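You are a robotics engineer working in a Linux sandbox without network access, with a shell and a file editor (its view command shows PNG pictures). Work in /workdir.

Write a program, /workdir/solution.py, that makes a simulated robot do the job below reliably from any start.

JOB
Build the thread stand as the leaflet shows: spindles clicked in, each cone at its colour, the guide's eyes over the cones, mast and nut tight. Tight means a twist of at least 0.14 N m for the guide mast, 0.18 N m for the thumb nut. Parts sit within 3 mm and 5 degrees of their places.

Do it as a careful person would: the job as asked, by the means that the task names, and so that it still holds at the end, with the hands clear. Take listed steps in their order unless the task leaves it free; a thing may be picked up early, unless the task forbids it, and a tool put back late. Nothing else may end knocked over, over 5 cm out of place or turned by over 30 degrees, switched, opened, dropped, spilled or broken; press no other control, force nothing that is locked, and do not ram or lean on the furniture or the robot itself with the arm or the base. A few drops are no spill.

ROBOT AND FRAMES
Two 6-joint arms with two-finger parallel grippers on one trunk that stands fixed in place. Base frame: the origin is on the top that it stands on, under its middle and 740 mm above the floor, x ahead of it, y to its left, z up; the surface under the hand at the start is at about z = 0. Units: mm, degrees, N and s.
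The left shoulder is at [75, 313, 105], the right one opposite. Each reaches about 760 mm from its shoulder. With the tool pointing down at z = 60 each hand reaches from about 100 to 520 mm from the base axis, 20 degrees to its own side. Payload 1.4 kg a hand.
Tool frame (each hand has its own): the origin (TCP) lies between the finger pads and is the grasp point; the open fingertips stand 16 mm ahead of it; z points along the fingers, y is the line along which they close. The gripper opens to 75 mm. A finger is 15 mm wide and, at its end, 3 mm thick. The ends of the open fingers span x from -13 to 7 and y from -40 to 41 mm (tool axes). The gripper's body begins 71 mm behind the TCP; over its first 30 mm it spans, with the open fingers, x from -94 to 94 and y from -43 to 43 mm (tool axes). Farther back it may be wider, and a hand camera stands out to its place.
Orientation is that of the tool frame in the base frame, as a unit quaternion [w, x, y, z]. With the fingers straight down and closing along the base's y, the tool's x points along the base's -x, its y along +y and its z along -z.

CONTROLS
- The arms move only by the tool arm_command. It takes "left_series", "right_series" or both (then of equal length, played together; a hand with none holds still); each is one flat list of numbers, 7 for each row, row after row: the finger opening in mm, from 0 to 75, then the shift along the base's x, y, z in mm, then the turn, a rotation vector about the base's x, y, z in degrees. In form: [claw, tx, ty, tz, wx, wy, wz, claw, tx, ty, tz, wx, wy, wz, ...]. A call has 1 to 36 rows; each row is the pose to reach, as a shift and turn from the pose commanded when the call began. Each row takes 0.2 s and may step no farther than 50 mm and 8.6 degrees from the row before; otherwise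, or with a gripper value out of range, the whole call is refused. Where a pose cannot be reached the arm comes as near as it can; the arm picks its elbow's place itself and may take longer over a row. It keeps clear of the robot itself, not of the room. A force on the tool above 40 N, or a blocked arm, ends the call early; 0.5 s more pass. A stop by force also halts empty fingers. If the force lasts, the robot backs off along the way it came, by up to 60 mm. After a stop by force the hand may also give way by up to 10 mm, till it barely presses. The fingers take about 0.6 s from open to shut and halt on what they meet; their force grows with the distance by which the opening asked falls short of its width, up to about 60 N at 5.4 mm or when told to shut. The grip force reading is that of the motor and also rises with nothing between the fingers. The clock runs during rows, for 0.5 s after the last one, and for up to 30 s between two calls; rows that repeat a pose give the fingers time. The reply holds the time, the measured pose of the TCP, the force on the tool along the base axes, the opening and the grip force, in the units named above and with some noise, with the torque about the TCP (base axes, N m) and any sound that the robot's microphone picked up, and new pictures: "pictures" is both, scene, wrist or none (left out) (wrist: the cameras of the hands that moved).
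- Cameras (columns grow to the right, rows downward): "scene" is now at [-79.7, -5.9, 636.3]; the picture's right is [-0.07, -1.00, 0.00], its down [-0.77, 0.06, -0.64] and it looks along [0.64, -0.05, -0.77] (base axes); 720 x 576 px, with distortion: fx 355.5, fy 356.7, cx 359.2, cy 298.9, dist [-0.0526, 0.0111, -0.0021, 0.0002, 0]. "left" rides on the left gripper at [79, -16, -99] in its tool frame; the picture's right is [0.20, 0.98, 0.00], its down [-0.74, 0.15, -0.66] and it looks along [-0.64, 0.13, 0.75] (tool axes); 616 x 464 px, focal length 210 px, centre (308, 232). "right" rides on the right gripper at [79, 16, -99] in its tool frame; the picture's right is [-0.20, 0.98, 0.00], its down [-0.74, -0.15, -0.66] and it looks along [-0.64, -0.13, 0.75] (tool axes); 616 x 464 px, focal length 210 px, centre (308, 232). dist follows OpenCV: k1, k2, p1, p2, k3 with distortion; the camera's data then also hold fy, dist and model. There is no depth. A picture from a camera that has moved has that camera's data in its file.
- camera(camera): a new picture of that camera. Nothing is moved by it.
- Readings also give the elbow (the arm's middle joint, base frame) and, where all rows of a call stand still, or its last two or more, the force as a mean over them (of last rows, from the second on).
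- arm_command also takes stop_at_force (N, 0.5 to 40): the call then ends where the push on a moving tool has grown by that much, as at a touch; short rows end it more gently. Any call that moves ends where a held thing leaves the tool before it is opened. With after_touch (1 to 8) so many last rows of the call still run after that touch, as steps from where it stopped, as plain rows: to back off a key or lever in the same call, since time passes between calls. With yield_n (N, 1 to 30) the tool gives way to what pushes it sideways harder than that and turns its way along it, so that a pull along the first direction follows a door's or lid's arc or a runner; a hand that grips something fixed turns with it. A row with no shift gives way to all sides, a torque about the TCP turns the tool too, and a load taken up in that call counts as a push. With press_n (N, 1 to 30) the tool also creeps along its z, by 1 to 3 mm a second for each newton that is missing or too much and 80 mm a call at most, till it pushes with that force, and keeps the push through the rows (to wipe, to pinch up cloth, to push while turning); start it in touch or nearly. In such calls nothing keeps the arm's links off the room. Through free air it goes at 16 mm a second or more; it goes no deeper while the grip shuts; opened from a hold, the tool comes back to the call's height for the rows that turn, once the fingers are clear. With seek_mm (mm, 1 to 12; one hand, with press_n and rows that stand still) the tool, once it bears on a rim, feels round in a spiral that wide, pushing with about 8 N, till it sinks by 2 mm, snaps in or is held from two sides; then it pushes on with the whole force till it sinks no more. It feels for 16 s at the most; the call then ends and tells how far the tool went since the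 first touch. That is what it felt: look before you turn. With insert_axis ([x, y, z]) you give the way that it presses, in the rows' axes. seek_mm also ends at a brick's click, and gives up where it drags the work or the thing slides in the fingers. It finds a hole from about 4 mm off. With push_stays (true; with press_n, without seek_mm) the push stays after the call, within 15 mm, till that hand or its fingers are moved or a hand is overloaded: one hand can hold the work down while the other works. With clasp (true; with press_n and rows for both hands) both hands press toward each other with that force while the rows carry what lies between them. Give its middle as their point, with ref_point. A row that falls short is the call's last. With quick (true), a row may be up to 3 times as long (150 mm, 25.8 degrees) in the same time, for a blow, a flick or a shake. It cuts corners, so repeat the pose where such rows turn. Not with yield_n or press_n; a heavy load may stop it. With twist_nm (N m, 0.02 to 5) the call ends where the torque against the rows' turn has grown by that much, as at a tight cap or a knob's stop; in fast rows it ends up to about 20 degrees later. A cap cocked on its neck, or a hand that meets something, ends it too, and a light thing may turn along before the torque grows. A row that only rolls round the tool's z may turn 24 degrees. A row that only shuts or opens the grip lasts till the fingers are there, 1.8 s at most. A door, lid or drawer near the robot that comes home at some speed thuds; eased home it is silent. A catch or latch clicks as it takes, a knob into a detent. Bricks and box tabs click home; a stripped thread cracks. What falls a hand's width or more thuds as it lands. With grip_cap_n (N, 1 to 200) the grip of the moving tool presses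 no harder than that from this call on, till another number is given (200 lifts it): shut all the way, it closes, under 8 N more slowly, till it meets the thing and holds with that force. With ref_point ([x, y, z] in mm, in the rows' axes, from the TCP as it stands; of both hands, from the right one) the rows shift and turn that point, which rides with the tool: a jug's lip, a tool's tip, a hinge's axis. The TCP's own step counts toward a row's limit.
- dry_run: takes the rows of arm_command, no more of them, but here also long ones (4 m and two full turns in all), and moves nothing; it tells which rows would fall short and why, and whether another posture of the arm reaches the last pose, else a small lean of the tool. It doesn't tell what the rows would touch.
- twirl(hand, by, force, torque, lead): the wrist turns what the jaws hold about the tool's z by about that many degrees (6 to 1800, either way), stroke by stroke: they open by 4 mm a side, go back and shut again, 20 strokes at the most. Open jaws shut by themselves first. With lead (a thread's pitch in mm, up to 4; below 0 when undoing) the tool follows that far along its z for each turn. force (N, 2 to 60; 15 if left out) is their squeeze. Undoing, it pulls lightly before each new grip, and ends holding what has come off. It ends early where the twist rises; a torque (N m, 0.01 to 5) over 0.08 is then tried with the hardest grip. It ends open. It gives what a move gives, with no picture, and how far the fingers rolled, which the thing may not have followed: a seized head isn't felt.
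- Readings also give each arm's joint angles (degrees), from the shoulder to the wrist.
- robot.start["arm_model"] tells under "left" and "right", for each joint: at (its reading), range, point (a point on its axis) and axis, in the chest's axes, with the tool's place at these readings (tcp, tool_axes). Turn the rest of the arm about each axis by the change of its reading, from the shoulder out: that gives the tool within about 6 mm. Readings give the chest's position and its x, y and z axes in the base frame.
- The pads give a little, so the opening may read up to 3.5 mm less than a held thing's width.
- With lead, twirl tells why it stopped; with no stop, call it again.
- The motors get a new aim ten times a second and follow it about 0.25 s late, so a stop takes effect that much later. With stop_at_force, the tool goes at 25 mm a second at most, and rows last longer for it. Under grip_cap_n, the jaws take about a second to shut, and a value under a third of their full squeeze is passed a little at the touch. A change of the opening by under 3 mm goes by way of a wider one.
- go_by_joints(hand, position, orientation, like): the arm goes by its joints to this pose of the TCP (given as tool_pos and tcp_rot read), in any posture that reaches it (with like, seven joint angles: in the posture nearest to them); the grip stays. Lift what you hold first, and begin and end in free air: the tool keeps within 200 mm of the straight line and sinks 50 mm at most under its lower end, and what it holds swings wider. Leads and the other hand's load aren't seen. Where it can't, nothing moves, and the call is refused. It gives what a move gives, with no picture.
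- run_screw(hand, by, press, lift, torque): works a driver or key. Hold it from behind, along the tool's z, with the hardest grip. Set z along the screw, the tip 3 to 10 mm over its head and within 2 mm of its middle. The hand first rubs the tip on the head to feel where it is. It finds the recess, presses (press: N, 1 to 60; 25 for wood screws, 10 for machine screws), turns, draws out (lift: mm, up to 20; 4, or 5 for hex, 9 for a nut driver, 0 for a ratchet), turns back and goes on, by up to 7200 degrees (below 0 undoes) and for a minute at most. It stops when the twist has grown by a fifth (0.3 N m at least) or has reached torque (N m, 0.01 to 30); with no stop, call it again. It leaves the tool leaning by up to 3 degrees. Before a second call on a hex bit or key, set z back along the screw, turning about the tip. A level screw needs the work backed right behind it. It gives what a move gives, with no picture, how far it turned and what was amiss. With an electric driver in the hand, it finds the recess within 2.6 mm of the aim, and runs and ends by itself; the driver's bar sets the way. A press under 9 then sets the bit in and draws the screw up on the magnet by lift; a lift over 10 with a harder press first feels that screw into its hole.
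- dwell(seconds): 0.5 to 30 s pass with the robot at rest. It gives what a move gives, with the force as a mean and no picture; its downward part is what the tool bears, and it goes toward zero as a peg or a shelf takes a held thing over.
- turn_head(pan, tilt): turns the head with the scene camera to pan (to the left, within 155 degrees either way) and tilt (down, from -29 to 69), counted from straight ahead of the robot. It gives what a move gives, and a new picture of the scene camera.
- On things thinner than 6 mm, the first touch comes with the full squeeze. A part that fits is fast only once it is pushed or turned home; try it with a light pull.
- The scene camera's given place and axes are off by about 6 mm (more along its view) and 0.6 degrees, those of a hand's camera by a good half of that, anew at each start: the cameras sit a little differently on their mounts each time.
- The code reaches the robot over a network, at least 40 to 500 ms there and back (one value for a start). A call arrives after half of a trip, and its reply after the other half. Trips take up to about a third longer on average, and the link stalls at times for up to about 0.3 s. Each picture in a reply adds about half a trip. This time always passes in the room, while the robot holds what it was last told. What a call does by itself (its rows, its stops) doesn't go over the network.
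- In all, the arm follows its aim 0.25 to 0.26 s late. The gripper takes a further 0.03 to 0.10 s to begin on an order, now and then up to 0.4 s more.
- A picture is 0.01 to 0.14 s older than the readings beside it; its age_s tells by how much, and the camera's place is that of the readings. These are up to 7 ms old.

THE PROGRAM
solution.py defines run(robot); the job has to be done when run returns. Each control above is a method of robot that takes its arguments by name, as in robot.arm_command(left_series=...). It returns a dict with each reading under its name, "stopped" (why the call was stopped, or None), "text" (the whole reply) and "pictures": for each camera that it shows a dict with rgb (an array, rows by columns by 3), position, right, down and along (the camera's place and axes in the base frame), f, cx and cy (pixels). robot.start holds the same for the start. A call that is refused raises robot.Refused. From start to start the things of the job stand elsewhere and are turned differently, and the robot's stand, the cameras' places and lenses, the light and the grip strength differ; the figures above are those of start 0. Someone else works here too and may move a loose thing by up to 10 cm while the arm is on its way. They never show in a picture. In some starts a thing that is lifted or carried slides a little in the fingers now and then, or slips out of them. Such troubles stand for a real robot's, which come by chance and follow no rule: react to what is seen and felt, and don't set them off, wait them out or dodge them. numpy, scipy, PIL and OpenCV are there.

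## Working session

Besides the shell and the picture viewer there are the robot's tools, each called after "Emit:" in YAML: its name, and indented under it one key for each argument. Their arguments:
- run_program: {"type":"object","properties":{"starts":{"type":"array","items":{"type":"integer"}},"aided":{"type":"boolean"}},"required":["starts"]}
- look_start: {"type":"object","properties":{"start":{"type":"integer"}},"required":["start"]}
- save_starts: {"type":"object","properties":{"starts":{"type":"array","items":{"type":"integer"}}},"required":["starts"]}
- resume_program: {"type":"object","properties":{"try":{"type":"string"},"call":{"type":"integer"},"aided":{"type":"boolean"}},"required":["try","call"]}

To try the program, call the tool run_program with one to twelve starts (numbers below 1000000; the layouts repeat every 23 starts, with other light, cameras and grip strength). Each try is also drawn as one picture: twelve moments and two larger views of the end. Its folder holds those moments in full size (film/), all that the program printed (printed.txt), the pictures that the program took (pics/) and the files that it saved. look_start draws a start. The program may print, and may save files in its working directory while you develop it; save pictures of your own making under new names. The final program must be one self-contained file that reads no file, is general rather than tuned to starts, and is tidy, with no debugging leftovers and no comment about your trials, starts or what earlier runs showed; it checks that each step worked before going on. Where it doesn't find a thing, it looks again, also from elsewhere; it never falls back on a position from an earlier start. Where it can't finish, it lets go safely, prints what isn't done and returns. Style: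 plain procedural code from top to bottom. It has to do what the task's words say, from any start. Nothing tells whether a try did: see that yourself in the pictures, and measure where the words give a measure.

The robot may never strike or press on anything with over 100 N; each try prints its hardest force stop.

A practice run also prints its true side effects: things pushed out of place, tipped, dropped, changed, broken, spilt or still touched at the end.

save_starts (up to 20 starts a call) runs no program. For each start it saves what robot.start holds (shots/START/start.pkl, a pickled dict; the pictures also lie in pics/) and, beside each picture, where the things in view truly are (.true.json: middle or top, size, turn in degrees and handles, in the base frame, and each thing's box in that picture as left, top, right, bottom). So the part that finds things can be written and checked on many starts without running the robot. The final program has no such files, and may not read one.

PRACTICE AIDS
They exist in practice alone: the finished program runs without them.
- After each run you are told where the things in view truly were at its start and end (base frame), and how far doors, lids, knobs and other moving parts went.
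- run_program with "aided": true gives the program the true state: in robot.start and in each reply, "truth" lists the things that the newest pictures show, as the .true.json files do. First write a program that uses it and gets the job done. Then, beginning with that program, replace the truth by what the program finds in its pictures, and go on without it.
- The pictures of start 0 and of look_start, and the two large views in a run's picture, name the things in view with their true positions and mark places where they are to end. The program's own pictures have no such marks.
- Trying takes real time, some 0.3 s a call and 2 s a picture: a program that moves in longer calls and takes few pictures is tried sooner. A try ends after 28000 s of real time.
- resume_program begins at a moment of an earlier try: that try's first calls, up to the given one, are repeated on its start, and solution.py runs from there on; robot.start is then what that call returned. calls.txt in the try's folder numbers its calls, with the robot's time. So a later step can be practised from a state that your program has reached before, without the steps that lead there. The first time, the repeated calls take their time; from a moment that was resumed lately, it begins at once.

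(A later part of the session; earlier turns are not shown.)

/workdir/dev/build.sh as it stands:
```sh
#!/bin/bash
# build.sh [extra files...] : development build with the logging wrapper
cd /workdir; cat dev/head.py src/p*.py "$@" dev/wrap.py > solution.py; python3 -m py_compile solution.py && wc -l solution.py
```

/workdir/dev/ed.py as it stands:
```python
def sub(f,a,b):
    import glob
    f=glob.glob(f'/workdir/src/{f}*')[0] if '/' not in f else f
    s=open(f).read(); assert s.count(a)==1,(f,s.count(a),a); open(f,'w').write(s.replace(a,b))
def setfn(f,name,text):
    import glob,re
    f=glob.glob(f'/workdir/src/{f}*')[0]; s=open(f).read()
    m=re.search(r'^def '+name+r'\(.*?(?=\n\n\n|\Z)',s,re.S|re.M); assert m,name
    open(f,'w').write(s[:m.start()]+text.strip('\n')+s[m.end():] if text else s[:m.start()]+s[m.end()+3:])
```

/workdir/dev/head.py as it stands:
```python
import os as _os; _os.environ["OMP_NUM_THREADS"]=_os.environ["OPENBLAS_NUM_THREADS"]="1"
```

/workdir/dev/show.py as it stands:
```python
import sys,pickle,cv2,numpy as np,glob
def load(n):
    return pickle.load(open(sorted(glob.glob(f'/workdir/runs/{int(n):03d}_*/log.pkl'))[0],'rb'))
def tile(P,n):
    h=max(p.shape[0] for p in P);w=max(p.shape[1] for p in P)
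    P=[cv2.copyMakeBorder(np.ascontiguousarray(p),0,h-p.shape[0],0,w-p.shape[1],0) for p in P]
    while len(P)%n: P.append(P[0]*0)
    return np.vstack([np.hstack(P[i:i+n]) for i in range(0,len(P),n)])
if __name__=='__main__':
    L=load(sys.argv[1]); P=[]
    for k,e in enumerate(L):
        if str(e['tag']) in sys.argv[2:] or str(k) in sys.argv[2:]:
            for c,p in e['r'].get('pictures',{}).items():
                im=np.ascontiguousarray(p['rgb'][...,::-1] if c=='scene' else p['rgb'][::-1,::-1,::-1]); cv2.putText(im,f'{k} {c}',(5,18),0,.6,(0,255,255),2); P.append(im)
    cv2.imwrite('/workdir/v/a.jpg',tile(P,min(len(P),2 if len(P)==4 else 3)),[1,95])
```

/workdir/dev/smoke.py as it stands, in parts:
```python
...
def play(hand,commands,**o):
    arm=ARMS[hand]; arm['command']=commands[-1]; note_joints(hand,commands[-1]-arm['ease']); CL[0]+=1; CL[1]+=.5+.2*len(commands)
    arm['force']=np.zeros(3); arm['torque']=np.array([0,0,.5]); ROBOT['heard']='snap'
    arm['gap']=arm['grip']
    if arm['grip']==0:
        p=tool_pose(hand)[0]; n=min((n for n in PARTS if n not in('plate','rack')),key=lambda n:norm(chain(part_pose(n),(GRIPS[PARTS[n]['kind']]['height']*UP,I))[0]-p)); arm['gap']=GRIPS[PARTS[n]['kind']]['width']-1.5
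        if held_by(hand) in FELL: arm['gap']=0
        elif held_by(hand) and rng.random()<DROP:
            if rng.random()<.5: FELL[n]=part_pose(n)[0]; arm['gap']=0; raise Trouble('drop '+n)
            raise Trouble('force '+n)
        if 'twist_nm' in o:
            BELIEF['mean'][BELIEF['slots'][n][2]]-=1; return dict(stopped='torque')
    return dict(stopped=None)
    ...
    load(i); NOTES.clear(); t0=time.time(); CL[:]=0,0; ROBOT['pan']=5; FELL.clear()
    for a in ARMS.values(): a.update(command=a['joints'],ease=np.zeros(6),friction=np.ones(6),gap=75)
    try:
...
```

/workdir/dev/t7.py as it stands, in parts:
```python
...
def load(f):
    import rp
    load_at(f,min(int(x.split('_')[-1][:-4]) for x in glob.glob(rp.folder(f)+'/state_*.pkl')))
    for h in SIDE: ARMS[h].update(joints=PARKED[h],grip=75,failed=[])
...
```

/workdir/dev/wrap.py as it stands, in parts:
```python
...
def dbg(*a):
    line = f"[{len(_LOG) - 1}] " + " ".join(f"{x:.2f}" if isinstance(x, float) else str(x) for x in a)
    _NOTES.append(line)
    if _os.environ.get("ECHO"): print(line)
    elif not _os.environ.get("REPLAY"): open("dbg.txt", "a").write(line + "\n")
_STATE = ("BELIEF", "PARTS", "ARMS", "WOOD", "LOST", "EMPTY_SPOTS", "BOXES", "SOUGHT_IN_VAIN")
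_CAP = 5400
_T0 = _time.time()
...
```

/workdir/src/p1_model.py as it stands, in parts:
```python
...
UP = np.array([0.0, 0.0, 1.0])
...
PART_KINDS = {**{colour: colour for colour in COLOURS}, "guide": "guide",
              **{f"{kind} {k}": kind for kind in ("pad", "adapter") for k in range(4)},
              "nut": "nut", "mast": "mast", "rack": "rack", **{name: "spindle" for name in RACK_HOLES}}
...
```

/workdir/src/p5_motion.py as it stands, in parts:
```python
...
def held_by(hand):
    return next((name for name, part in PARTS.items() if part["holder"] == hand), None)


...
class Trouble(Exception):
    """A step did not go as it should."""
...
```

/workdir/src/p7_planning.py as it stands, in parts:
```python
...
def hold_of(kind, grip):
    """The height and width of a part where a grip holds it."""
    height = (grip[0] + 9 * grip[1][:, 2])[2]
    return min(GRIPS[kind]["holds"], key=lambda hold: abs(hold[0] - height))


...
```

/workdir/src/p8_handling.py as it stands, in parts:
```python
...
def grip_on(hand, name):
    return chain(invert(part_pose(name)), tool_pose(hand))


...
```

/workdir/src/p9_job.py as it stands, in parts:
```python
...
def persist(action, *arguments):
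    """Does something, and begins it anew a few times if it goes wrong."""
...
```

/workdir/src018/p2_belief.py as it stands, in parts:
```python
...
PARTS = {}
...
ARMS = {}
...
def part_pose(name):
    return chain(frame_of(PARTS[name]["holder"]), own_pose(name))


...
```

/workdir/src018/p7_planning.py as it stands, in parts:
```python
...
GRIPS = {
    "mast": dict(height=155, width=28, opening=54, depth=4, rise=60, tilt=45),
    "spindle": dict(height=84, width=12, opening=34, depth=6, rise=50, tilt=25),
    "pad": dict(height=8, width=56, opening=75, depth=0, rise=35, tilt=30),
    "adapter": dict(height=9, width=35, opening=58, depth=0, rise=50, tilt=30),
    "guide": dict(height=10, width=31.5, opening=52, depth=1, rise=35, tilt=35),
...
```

View /workdir/v/a.jpg

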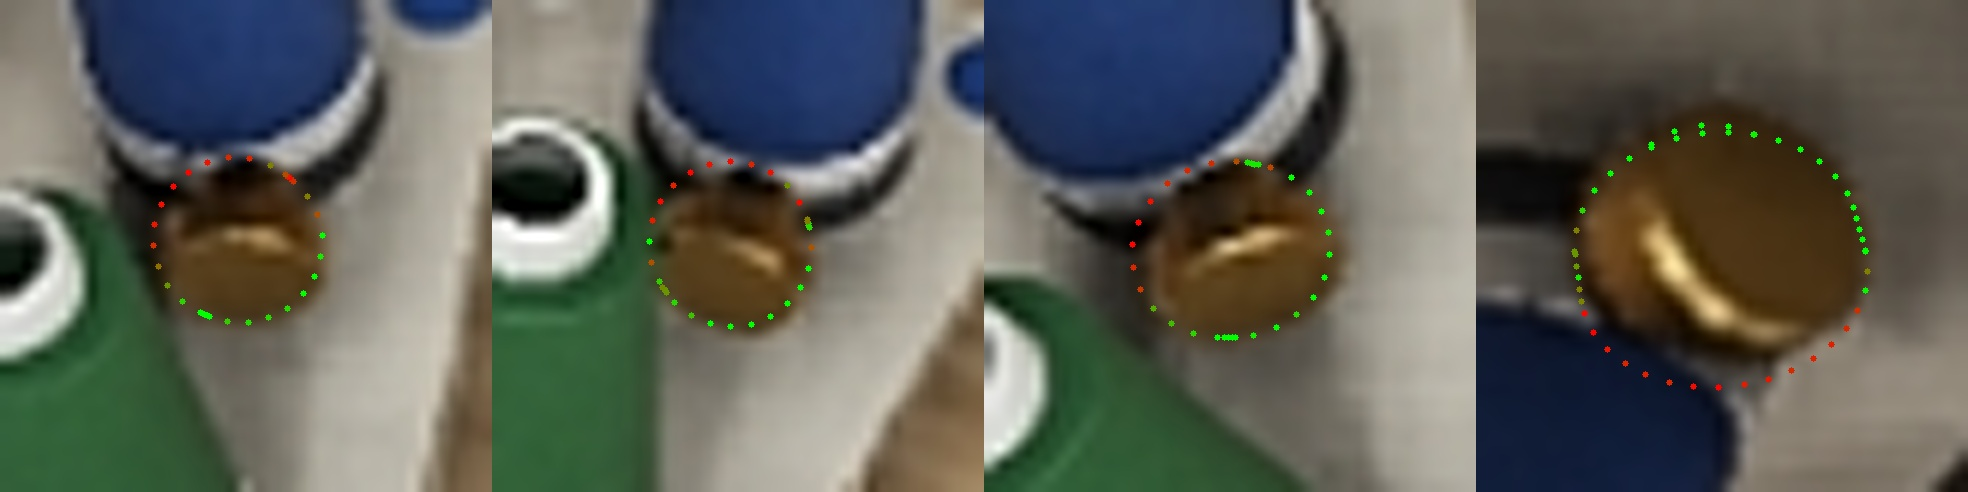

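```bash
cd /workdir/dev; for f in t1 t2 t3 t4 t5 t6 t8 t9 t10 t11 f1 snaps sn hs2; do echo "== $f: $(head -c 230 $f.py | tr '\n' ' ')"; done; cat rp.py | head -70
```

```text
== t1: exec(open('lib.py').read()) start_belief() set_part('plate','plate',(np.array([358,53,PLATE_TOP]),rot_z(0)),pose_spread(6,2,.01,2)); PARTS['plate']['colours']=COLOURS for i,t in enumerate(json.load(open('../shots/0/pics/000_scene.
== t2: src=open('t1.py').read() from scipy.optimize import least_squares from scipy.spatial import cKDTree exec(src.split('P={}')[0]) import copy believe('left',ARM_SPREAD*.5,ARM_MEAN+np.r_[np.array([-1.17,0,.8,.9,-3.6,1.5])*DEG,np.zeros
== t3: exec(open('lib.py').read()) from scipy.optimize import least_squares OUT=pickle.load(open('OUT0.pkl','rb')) def fit(h,**sp):     V=[o for o in OUT if o['h']==h]     spec=dict(off=[3]*6,seat=[3,3,8,.4,.4,.4],play=[.2]*6,base=[5,5,5
== t4: s2=open('t2.py').read() exec(s2.split('for rnd in')[0]) for n,p in (('mast',[242.1,-431,0]),('nut',[241,-308,0]),('plate',[352.3,50.9,19.5])): set_part(n,n,(np.array(p,float),np.eye(3)),pose_spread(1,1,1,1)) believe('left',ARM_SPR
== t5: exec(open('lib.py').read()) for i in map(int,sys.argv[1:]):     d=pickle.load(open(f'../shots/{i}/start.pkl','rb')); start_belief(); RACK_HOLES.clear(); BOXES.clear(); note_reply(d); t0=time.time(); NOTES.clear()     v=make_view('
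== t6: exec(open('lib.py').read()) L=pickle.load(open('lay.pkl','rb')) for i,(P,B,R) in L.items():     print(i,' '.join(f"{n[:2]}{n[-1] if n[-1].isdigit() else ''}:{p[1][0][0]:.0f},{p[1][0][1]:.0f}" for n,p in P.items())) 
== t8: from lib import * import pickle L=pickle.load(open('../runs/014_start13/log.pkl','rb')) start_belief(); note_reply(L[0]['r']) world=(frusta_at('mast',(np.array([105,-136,0.]),np.eye(3))),[]) for i in range(29,57):     r=L[i]['r'] 
== t9: from lib import * import pickle,re from scipy.optimize import least_squares start_belief() D=pickle.load(open('../runs/016_start0/dry.pkl','rb')) S=[] for hand,q,gap,t in D:     if 'every row' in t: y=0     elif re.search(r'short:
== t10: __name__='x' exec(open('t7.py').read()) def diag(hand,pose,opening,rise,world):     palm = pose[0] - pose[1] @ TOOL - SHOULDER[hand]     stops = [joints_for(hand, raised(pose, height)) for height in (rise, 0)]     margin = min(map
== t11: exec(open('lib.py').read()) P=[] for i in range(23):     d=pickle.load(open(f'../shots/{i}/start.pkl','rb')); start_belief(); RACK_HOLES.clear(); BOXES.clear(); note_reply(d)     v=make_view('scene',d['pictures']['scene'])     if 
== f1: """first survey on the pictures of runs: f1.py RUN:START ...""" exec(open('lib.py').read()) import rp def fresh(f,i=None):     L,F=rp.pics(rp.folder(f)); start_belief(); BOXES.clear(); EMPTY_SPOTS.clear(); WOOD.clear()     i=i or 
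== snaps: """snapshots of each look of a replay: picture file, camera pose, mask, part poses""" import sys,rp,pickle,numpy as np OUT=[] def hook(G,i,v):     OUT.append(dict(i=i,file=G['R'].F[i,v['camera']],camera=v['camera'],pose=G['camera_
== sn: """helpers on snapshots (needs lib.py executed)""" def snaps(*fs):     for f in fs:         for s in pickle.load(open(f'/workdir/dev/snap_{f.replace(":","_")}.pkl','rb')): s['run']=f; yield s def setup(s):     start_belief(); BOXE
== hs2: exec(open('lib.py').read()) import collections R=collections.defaultdict(lambda:collections.defaultdict(list)); t0=time.time(); rng=np.random.default_rng(0) for f in sys.argv[1:]:     for e in pickle.load(open(f'hs_18_{f}.pkl','rb
"""Replay: rp.replay(run_folder, hook) runs that try's own solution.py (or the given one) on its logged replies."""
import os,sys,glob,pickle,cv2,numpy as np,re
os.environ["REPLAY"]="1"
from show import tile
class Done(BaseException): pass
def folder(f): return glob.glob(f'/workdir/runs/{f}')[0] if '_' in f else glob.glob(f'/workdir/runs/{int(f.split(":")[0]):03d}_start{f.split(":")[1]}')[0]
def pics(d):
    L=pickle.load(open(d+'/log.pkl','rb')); F=sorted(glob.glob(d+'/pics/*.png'),key=lambda f:int(os.path.basename(f).split('_')[0])); F=[f for f in F if not os.path.basename(f).startswith('000')]
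    need=[(i,c) for i,e in enumerate(L) if i and e['r'] for c in e['r']['pictures']]
    return L,dict(zip(need,F[-len(need):] if len(F)>len(need) and os.environ.get('TAIL') else F))
class Fake:
    class Refused(Exception): pass
    def __init__(s,d,stop): s.L,s.F=pics(d); s.start=s.L[0]['r']; s.i=0; s.stop=stop
    def __getattr__(s,name):
        def call(**k):
            s.i+=1
            if s.i>=len(s.L) or s.i>s.stop: raise Done
            e=s.L[s.i]
            if e['name']!=name: print('diverged at',s.i,name,e['name']); raise Done
            if e['r'] is None: raise s.Refused(e['refused'])
            r=dict(e['r']); r['pictures']={c:dict(p,rgb=cv2.imread(s.F[s.i,c])[...,::-1]) for c,p in r['pictures'].items()}
            return r
        return call
def overlay(G,view,names=None,s=1):
    im=np.uint8(view['rgb'][...,::-1]).copy(); im=cv2.resize(im,None,fx=s,fy=s,interpolation=cv2.INTER_CUBIC)
    for n in G['PARTS'] if names is None else names:
        X=G['outline'](view,G['PARTS'][n]['kind'],G['part_pose'](n),G['standing_frusta'](n))[0]
        for u,v in ((G['pixels_of'](view,X)+.5)*s).astype(int): im[v:v+1+(s>2),u:u+1+(s>2)]=(255,0,255)
    return im if view['camera']=='scene' else np.ascontiguousarray(im[::-1,::-1])
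def replay(f,stop=10**9,hook=None,src=None):
    d=folder(f); G={}; exec(compile(open(src or d+'/solution.py').read(),'solution.py','exec'),G); R=Fake(d,stop); G['R']=R
    if hook:
        look=G['look']
        def hooked(*a,**k):
            v=look(*a,**k); hook(G,R.i,v); return v
        G['look']=hooked
    try: G['run'](R)
    except Done: pass
    return G
if __name__=='__main__':
    # rp.py raw|fit RUN:START scale idx...
    mode,f,s=sys.argv[1],sys.argv[2],float(sys.argv[3]); want=list(map(int,sys.argv[4:])); P=[]
    def add(i,im):
        if s>1: h,w=im.shape[:2]; im=np.ascontiguousarray(im[int(h*.3):int(h*.88),int(w*.27):int(w*.73)])
        cv2.putText(im,str(i),(5,18),0,.6,(0,255,255),2); P.append(im)
    if mode=='raw':
        L,F=pics(folder(f))
        for w in want:
            (i,c),p=max(((k,p) for k,p in F.items() if k[0]<=w),key=lambda x:x[0]); im=cv2.resize(cv2.imread(p),None,fx=s,fy=s,interpolation=cv2.INTER_CUBIC); add(i,im if c=='scene' else np.ascontiguousarray(im[::-1,::-1]))
    else: replay(f,max(want),lambda G,i,v: add(i,overlay(G,v,s=s)) if i in want else None)
    cv2.imwrite('/workdir/v/a.jpg',tile(P,min(len(P),2 if len(P)==4 else 3)),[1,92])
```

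```bash
cd /workdir/dev; export OMP_NUM_THREADS=1 OPENBLAS_NUM_THREADS=1; cat f1.py; python3 f1.py 18:47 18:48 18:53 18:54 18:59 18:63 18:73 18:74 18:79 18:83 18:84 18:85 17:49 17:52 17:55 17:58 17:65 17:68 2>&1 | cut -c1-250
python3 - <<'E'
from ed import *
sub('./smoke.py',"(GRIPS[PARTS[n]['kind']]['height']*UP,I))[0]-p)); arm['gap']=GRIPS[PARTS[n]['kind']]['width']-1.5","(hold_of(PARTS[n]['kind'],grip_on(hand,n))[0]*UP,I))[0]-p)); arm['gap']=hold_of(PARTS[n]['kind'],grip_on(hand,n))[1]-1.5")
sub('./smoke.py',"friction=np.ones(6),gap=75)","friction=np.ones(6),gap=75,width=0)")
E
(python3 smoke.py 18:47 18:59 18:63 & DROP=0.04 python3 smoke.py 18:84 18:73; wait) 2>&1 | cut -c1-250
```

```text
"""first survey on the pictures of runs: f1.py RUN:START ..."""
exec(open('lib.py').read())
import rp
def fresh(f,i=None):
    L,F=rp.pics(rp.folder(f)); start_belief(); BOXES.clear(); EMPTY_SPOTS.clear(); WOOD.clear()
    i=i or min(k[0] for k in F if k[1]=='scene' and L[k[0]]['name']=='camera')
    for e in L[:i+1]:
        if e['r']: note_reply(e['r'])
    rgb=cv2.imread(F[i,'scene'])[...,::-1]
    return make_view('scene',dict(L[i]['r']['pictures']['scene'],rgb=rgb)),rgb
if __name__=='__main__':
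  P=[]
  for f in sys.argv[1:]:
    v,rgb=fresh(f); NOTES.clear(); t=time.time(); find_plate(v); find_leaflet(v); find_missing(v,missing())
    print(f,round(time.time()-t,1),missing(),*[f"{n[1]} {n[4:6]}" for n in NOTES if n[1] in('rack','mast','nut','guide')],'pad',min(n[4][1] for n in NOTES if n[1][:3]=='pad' and len(n)>4),'ada',min(n[4][1] for n in NOTES if n[1][:3]=='ada' and len(n)>4),v['fits'].get('rack'))
    P.append(overlay(v,rgb)[120:500])
  cv2.imwrite('../v/a.jpg',tile(P,3))
18:47 7.1 [] guide ((1.23, 0.85, 165, -157, 0, 140), (0.49, 0.3, 165, -157, 0, 13)) nut ((1.05, 0.76, 291, -322, 0, -151),) mast ((0.94, 0.62, 186, -418, 0, 67), (0.68, 0.46, 198, -436, 0, 10)) rack ((0.93, 0.59, 534, 299, 0, -166), (0.66, 0.41, 515,
18:48 8.1 [] guide ((1.22, 0.8, 207, -106, 0, 149), (0.5, 0.29, 132, 236, 0, 60)) nut ((1.07, 0.72, 324, -313, 0, -149),) mast ((0.88, 0.61, 171, -382, 0, 94), (0.55, 0.4, 183, -400, 0, 60)) rack ((0.82, 0.53, 412, 363, 0, -164), (0.6, 0.37, 243, -10
18:53 6.6 [] guide ((1.11, 0.72, 306, -292, 0, 126),) nut ((1.09, 0.77, 171, -325, 0, -57),) mast ((1.04, 0.71, 294, -490, 0, 107), (0.64, 0.45, 309, -508, 0, -18)) rack ((0.86, 0.54, 450, 164, 0, -136), (0.57, 0.35, 430, 158, 0, 76)) pad 0.73 ada 0.
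18:54 7.3 ['pad 3'] guide ((1.14, 0.75, 327, -283, 0, 145),) nut ((0.97, 0.67, 174, -307, 0, -64),) mast ((1.02, 0.69, 333, -463, 0, 48), (0.7, 0.47, 318, -448, 0, -30)) rack ((0.77, 0.48, 443, 200, 0, -112), (0.54, 0.34, 463, 206, 0, -32)) pad 0.5 a
18:59 8.7 ['adapter 3'] guide ((1.22, 0.78, 237, 89, 0, -160),) nut ((1.01, 0.67, 123, -13, 0, -56),) mast ((0.83, 0.53, 111, -139, 0, -84), (0.63, 0.44, 531, 86, 0, -92)) rack ((0.89, 0.59, 402, 575, 0, 78), (0.79, 0.51, 402, 530, 0, 94)) pad 0.74 a
18:63 6.1 ['pad 3'] guide ((1.21, 0.81, 300, -97, 0, 161), (1.19, 0.79, 303, -97, 0, 142)) nut ((0.99, 0.71, 309, -265, 0, -178),) mast ((0.98, 0.66, 357, -337, 0, -174), (0.68, 0.47, 378, -352, 0, 9)) rack ((0.89, 0.56, 474, 410, 0, 150), (0.53, 0.3
18:73 8.5 [] guide ((1.25, 0.86, 168, 77, 0, -162),) nut ((1.14, 0.77, 465, 86, 0, -180),) mast ((0.96, 0.61, 195, -88, 0, -132), (0.62, 0.45, 444, -412, 0, 20)) rack ((0.91, 0.58, 435, 539, 0, 177), (0.59, 0.45, 504, -445, 0, -18)) pad 0.56 ada 0.79
18:74 7.8 [] guide ((1.15, 0.74, 237, -157, 0, -137), (0.48, 0.3, 306, 212, 0, 74)) nut ((1.0, 0.71, 252, -271, 0, 142),) mast ((0.94, 0.63, 285, -451, 0, -166), (0.56, 0.4, 270, -433, 0, -136)) rack ((0.79, 0.5, 477, 323, 0, 164), (0.64, 0.41, 477, 
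18:79 7.9 [] guide ((1.12, 0.72, 396, -253, 0, 142),) nut ((0.96, 0.72, 249, -361, 0, -151),) mast ((1.02, 0.68, 327, -475, 0, 76), (0.67, 0.48, 342, -490, 0, -18)) rack ((0.83, 0.5, 470, 180, 0, 137), (0.5, 0.35, 526, 147, 0, -121)) pad 0.75 ada 0.7
18:83 7.9 [] guide ((1.25, 0.84, 144, -82, 0, 145), (1.25, 0.84, 141, -82, 0, 131)) nut ((1.02, 0.73, 333, -337, 0, -130),) mast ((1.07, 0.71, 186, -322, 0, -179), (0.72, 0.49, 201, -337, 0, 152)) rack ((0.85, 0.56, 412, 380, 0, 125), (0.57, 0.34, 39
18:84 8.8 [] guide ((1.22, 0.79, 279, 50, 0, 178), (0.37, 0.22, 531, 653, 0, 16)) nut ((0.9, 0.59, 87, -16, 0, 170),) mast ((0.94, 0.62, 63, -79, 0, -150), (0.59, 0.41, 567, 71, 0, -68)) rack ((0.85, 0.57, 475, 487, 0, 178), (0.72, 0.49, 466, 442, 0,
18:85 7.7 [] guide ((1.13, 0.71, 342, -229, 0, 140), (1.13, 0.71, 342, -229, 0, 136)) nut ((1.12, 0.74, 243, -259, 0, 120),) mast ((1.02, 0.68, 198, -391, 0, 53), (0.69, 0.45, 213, -409, 0, 38)) rack ((0.89, 0.55, 454, 214, 0, 155), (0.57, 0.37, 561,
17:49 7.6 [] guide ((1.18, 0.77, 264, -196, 0, 137),) nut ((0.97, 0.72, 240, -331, 0, -179),) mast ((0.95, 0.63, 144, -346, 0, -142), (0.64, 0.44, 156, -364, 0, 153)) rack ((0.85, 0.56, 497, 317, 0, -178), (0.65, 0.42, 498, 272, 0, 121)) pad 0.65 ada
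17:52 7.9 [] guide ((1.25, 0.84, 150, -85, 0, 165), (1.23, 0.82, 150, -85, 0, 161)) nut ((0.96, 0.69, 219, -193, 0, -155),) mast ((1.03, 0.69, 147, -214, 0, -108), (0.47, 0.39, 480, -556, 0, 4)) rack ((0.83, 0.53, 388, 421, 0, -95), (0.49, 0.4, 493, 
17:55 6.5 ['mast'] guide ((1.18, 0.79, 270, -259, 0, 141), (0.41, 0.27, 372, 107, 0, 101)) nut ((1.11, 0.73, 261, -469, 0, -111),) mast ((0.46, 0.31, 486, 20, 0, 67), (0.45, 0.33, 573, 119, 0, -83)) rack ((0.84, 0.52, 453, 256, 0, -152), (0.58, 0.4, 
17:58 6.7 [] guide ((1.14, 0.75, 327, -232, 0, 131), (0.39, 0.27, 561, 338, 0, -173)) nut ((1.08, 0.71, 186, -253, 0, 46),) mast ((0.94, 0.64, 234, -397, 0, 166), (0.67, 0.46, 249, -415, 0, -106)) rack ((0.83, 0.54, 433, 278, 0, 114), (0.63, 0.41, 43
17:65 8.0 [] guide ((1.23, 0.8, 225, -22, 0, 179), (0.54, 0.34, 153, 311, 0, 94)) nut ((1.07, 0.7, 285, -145, 0, 164),) mast ((0.95, 0.63, 168, -175, 0, -179), (0.46, 0.41, 480, -508, 0, -28)) rack ((0.9, 0.58, 428, 467, 0, 59), (0.72, 0.47, 426, 509
17:68 7.7 [] guide ((1.23, 0.81, 270, -82, 0, 155),) nut ((1.07, 0.72, 153, -145, 0, 31),) mast ((0.85, 0.56, 318, -214, 0, 165), (0.57, 0.38, 336, -223, 0, 173)) rack ((0.89, 0.55, 476, 434, 0, 165), (0.7, 0.44, 482, 392, 0, 156)) pad 0.76 ada 0.79 
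18:47 [233, 546.1000000000003] cpu 19 tight travels [] screw [128, 104] [('adapter 1', 7)]
18:59 [231, 516.9000000000002] cpu 16 tight travels [] screw [116, 88] []
Trying again, as force mast.
Trying again, as force spindle 0.
Trying again, as force spindle 0.
Trying again, as drop spindle 1.
  fell spindle 1 90 [326. 324.   0.]
Trying again, as force red.
Trying again, as force green.
Trying again, as force green.
18:84 [295, 711.3] cpu 39 tight travels [-2] screw [128, 100] [('spindle 1', 15)]
18:63 [232, 551.4000000000003] cpu 18 tight travels [] screw [124, 68] [('pad 3', 7)]
Trying again, as drop spindle 1.
  fell spindle 1 90 [331. 358.  -0.]
Trying again, as force pad 3.
18:73 [250, 580.8000000000004] cpu 28 tight travels [] screw [128, 108] [('spindle 1', 18)]
```

```bash
cd /workdir/dev; cat > drop.py <<'E'


# ---- development only: opens the fingers on the way now and then, to practise picking things up again
_H = {}
_play, _leaflet, _install, _run0 = play, leaflet, install, run
def play(hand, commands, **options):
    name = held_by(hand)
    f, who = _sys._getframe(1), []
    while f: who.append(f.f_code.co_name); f = f.f_back
    kind = PART_KINDS.get(name)
    when = "travel" if "bring_over" in who else "lift" if who[:3] == ["follow", "shift", "pick"] else None
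    if name and when and _H.get("next") == when and kind == _H["kind"]:
        _H["next"] = None
        row = int(_H["rng"].uniform(0.15, 0.85) * (len(commands) - 3)) + 1
        _play(hand, commands[:row])
        dbg("DROPPING", name, when, part_pose(name)[0])
        ARMS[hand]["grip"] = min(ARMS[hand]["width"] + 5, 75)
        _play(hand, [commands[row - 1]] * 3)
        ARMS[hand]["grip"] = 0
        if when == "lift": ARMS[hand]["grip"] = min(ARMS[hand]["width"] + 5, 75); _play(hand, commands[row:]); ARMS[hand]["grip"] = 0
        raise Trouble("practice drop")
    return _play(hand, commands, **options)
def leaflet():
    steps = _leaflet()
    return steps if _H["full"] else [([seats[k] for k in _H["two"]] if len(seats) > 1 else seats, fasten) for seats, fasten in steps]
def install(kind, seat, fasten):
    if seat.get("given up"): return
    if not seat.get("begun"):
        chance = dict(mast=0, spindle=0, pad=0.05, adapter=0.25, guide=1, nut=1).get(kind, 0.4) if _H["full"] else dict(pad=0.5).get(kind, 1)
        _H.update(kind=kind, next=None if _H["rng"].random() > chance else "lift" if kind != "spindle" and _H["rng"].random() < 0.2 else "travel")
    seat["begun"] = True
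    _H["limit"] = len(_LOG) + 330
    try: _install(kind, seat, fasten)
    except (Trouble, TimeoutError) as trouble:
        dbg("GAVE UP", kind, trouble); print("GAVE UP", kind, trouble); seat["given up"] = True
        if kind in ("mast", "spindle", "guide"): raise Trouble("gave up")
        _H["limit"] += 100; persist(free_hands, kind, seat)
_recover = recover
def recover(*a, **k):
    if len(_LOG) > _H["limit"]: raise TimeoutError("too many calls")
    _recover(*a, **k)
def run(robot):
    seed = int(robot.start["pictures"]["scene"]["rgb"].astype(np.int64).sum())
    _H.update(rng=np.random.default_rng(seed), full=seed % 2 == 0)
    _H["two"] = _H["rng"].permutation(4)[:2]
    print("full" if _H["full"] else "reduced")
    _run0(robot)
E
sed -i 's/^_CAP = 5400/_CAP = 6300/' wrap.py; cd ..; dev/build.sh dev/drop.py; mkdir -p src020; cp src/* src020/
```

```text
2415 solution.py
```

```bash
cd /workdir; python3 - <<'E'
import glob,pickle,numpy as np
seen=set()
for f in sorted(glob.glob('runs/*/log.pkl')):
    n=f.split('/')[1][:3]
    if n in seen: continue
    seen.add(n)
    try: L=pickle.load(open(f,'rb'))
    except Exception as x: continue
    try: print(f,len(glob.glob(f'runs/{n}_*')),'truth' in (L[0]['r'] or {}),len(L),[ (k,round(float(np.mean([e['dt'] for e in L if e['name']==k and 'dt' in e] or [0])),2)) for k in ('camera','arm_command','go_by_joints')], L[-1].get('cpu'))
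    except Exception as x: print(f,x)
E
df -h /workdir | tail -1
```

```text
runs/004_start0/log.pkl 1 True 4 [('camera', 0.0), ('arm_command', 2.15), ('go_by_joints', 0.0)] None
runs/005_start0/log.pkl 1 True 45 [('camera', 0.0), ('arm_command', 3.11), ('go_by_joints', 0.0)] None
runs/006_start0/log.pkl 1 True 30 [('camera', 1.24), ('arm_command', 2.72), ('go_by_joints', 0.0)] None
runs/007_start0/log.pkl 2 False 59 [('camera', 1.76), ('arm_command', 1.83), ('go_by_joints', 1.12)] None
runs/008_start12/log.pkl 7 False 9 [('camera', 0.98), ('arm_command', 3.13), ('go_by_joints', 0.93)] 0.550240268
runs/009_start0/log.pkl 2 False 56 [('camera', 1.13), ('arm_command', 3.51), ('go_by_joints', 1.08)] 14.937367726
runs/010_start0/log.pkl 1 False 44 [('camera', 0.0), ('arm_command', 2.01), ('go_by_joints', 1.45)] 0.660935153
runs/011_start0/log.pkl 1 False 21 [('camera', 1.22), ('arm_command', 3.57), ('go_by_joints', 0.0)] 1.596633147
runs/012_start0/log.pkl 1 False 90 [('camera', 1.01), ('arm_command', 4.59), ('go_by_joints', 1.29)] 2.717193203
runs/013_start0/log.pkl 1 False 54 [('camera', 1.24), ('arm_command', 2.54), ('go_by_joints', 0.0)] 2.834759038
runs/014_start0/log.pkl 4 False 790 [('camera', 1.19), ('arm_command', 5.56), ('go_by_joints', 1.39)] 83.659833977
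runs/015_start0/log.pkl 1 False 263 [('camera', 0.0), ('arm_command', 6.51), ('go_by_joints', 1.31)] 0.97629151
runs/016_start0/log.pkl 1 False 905 [('camera', 0.0), ('arm_command', 3.49), ('go_by_joints', 0.87)] 3.693353726
runs/017_start47/log.pkl 12 False 950 [('camera', 1.17), ('arm_command', 3.7), ('go_by_joints', 1.25)] 66.689003699
runs/018_start47/log.pkl 12 False 821 [('camera', 1.36), ('arm_command', 5.17), ('go_by_joints', 1.27)] 81.774080734
runs/019_start53/log.pkl 1 False 80 [('camera', 2.4), ('arm_command', 8.11), ('go_by_joints', 0.78)] 9.474708799
/dev/vda        252G  5.0G   77G   7% /
```

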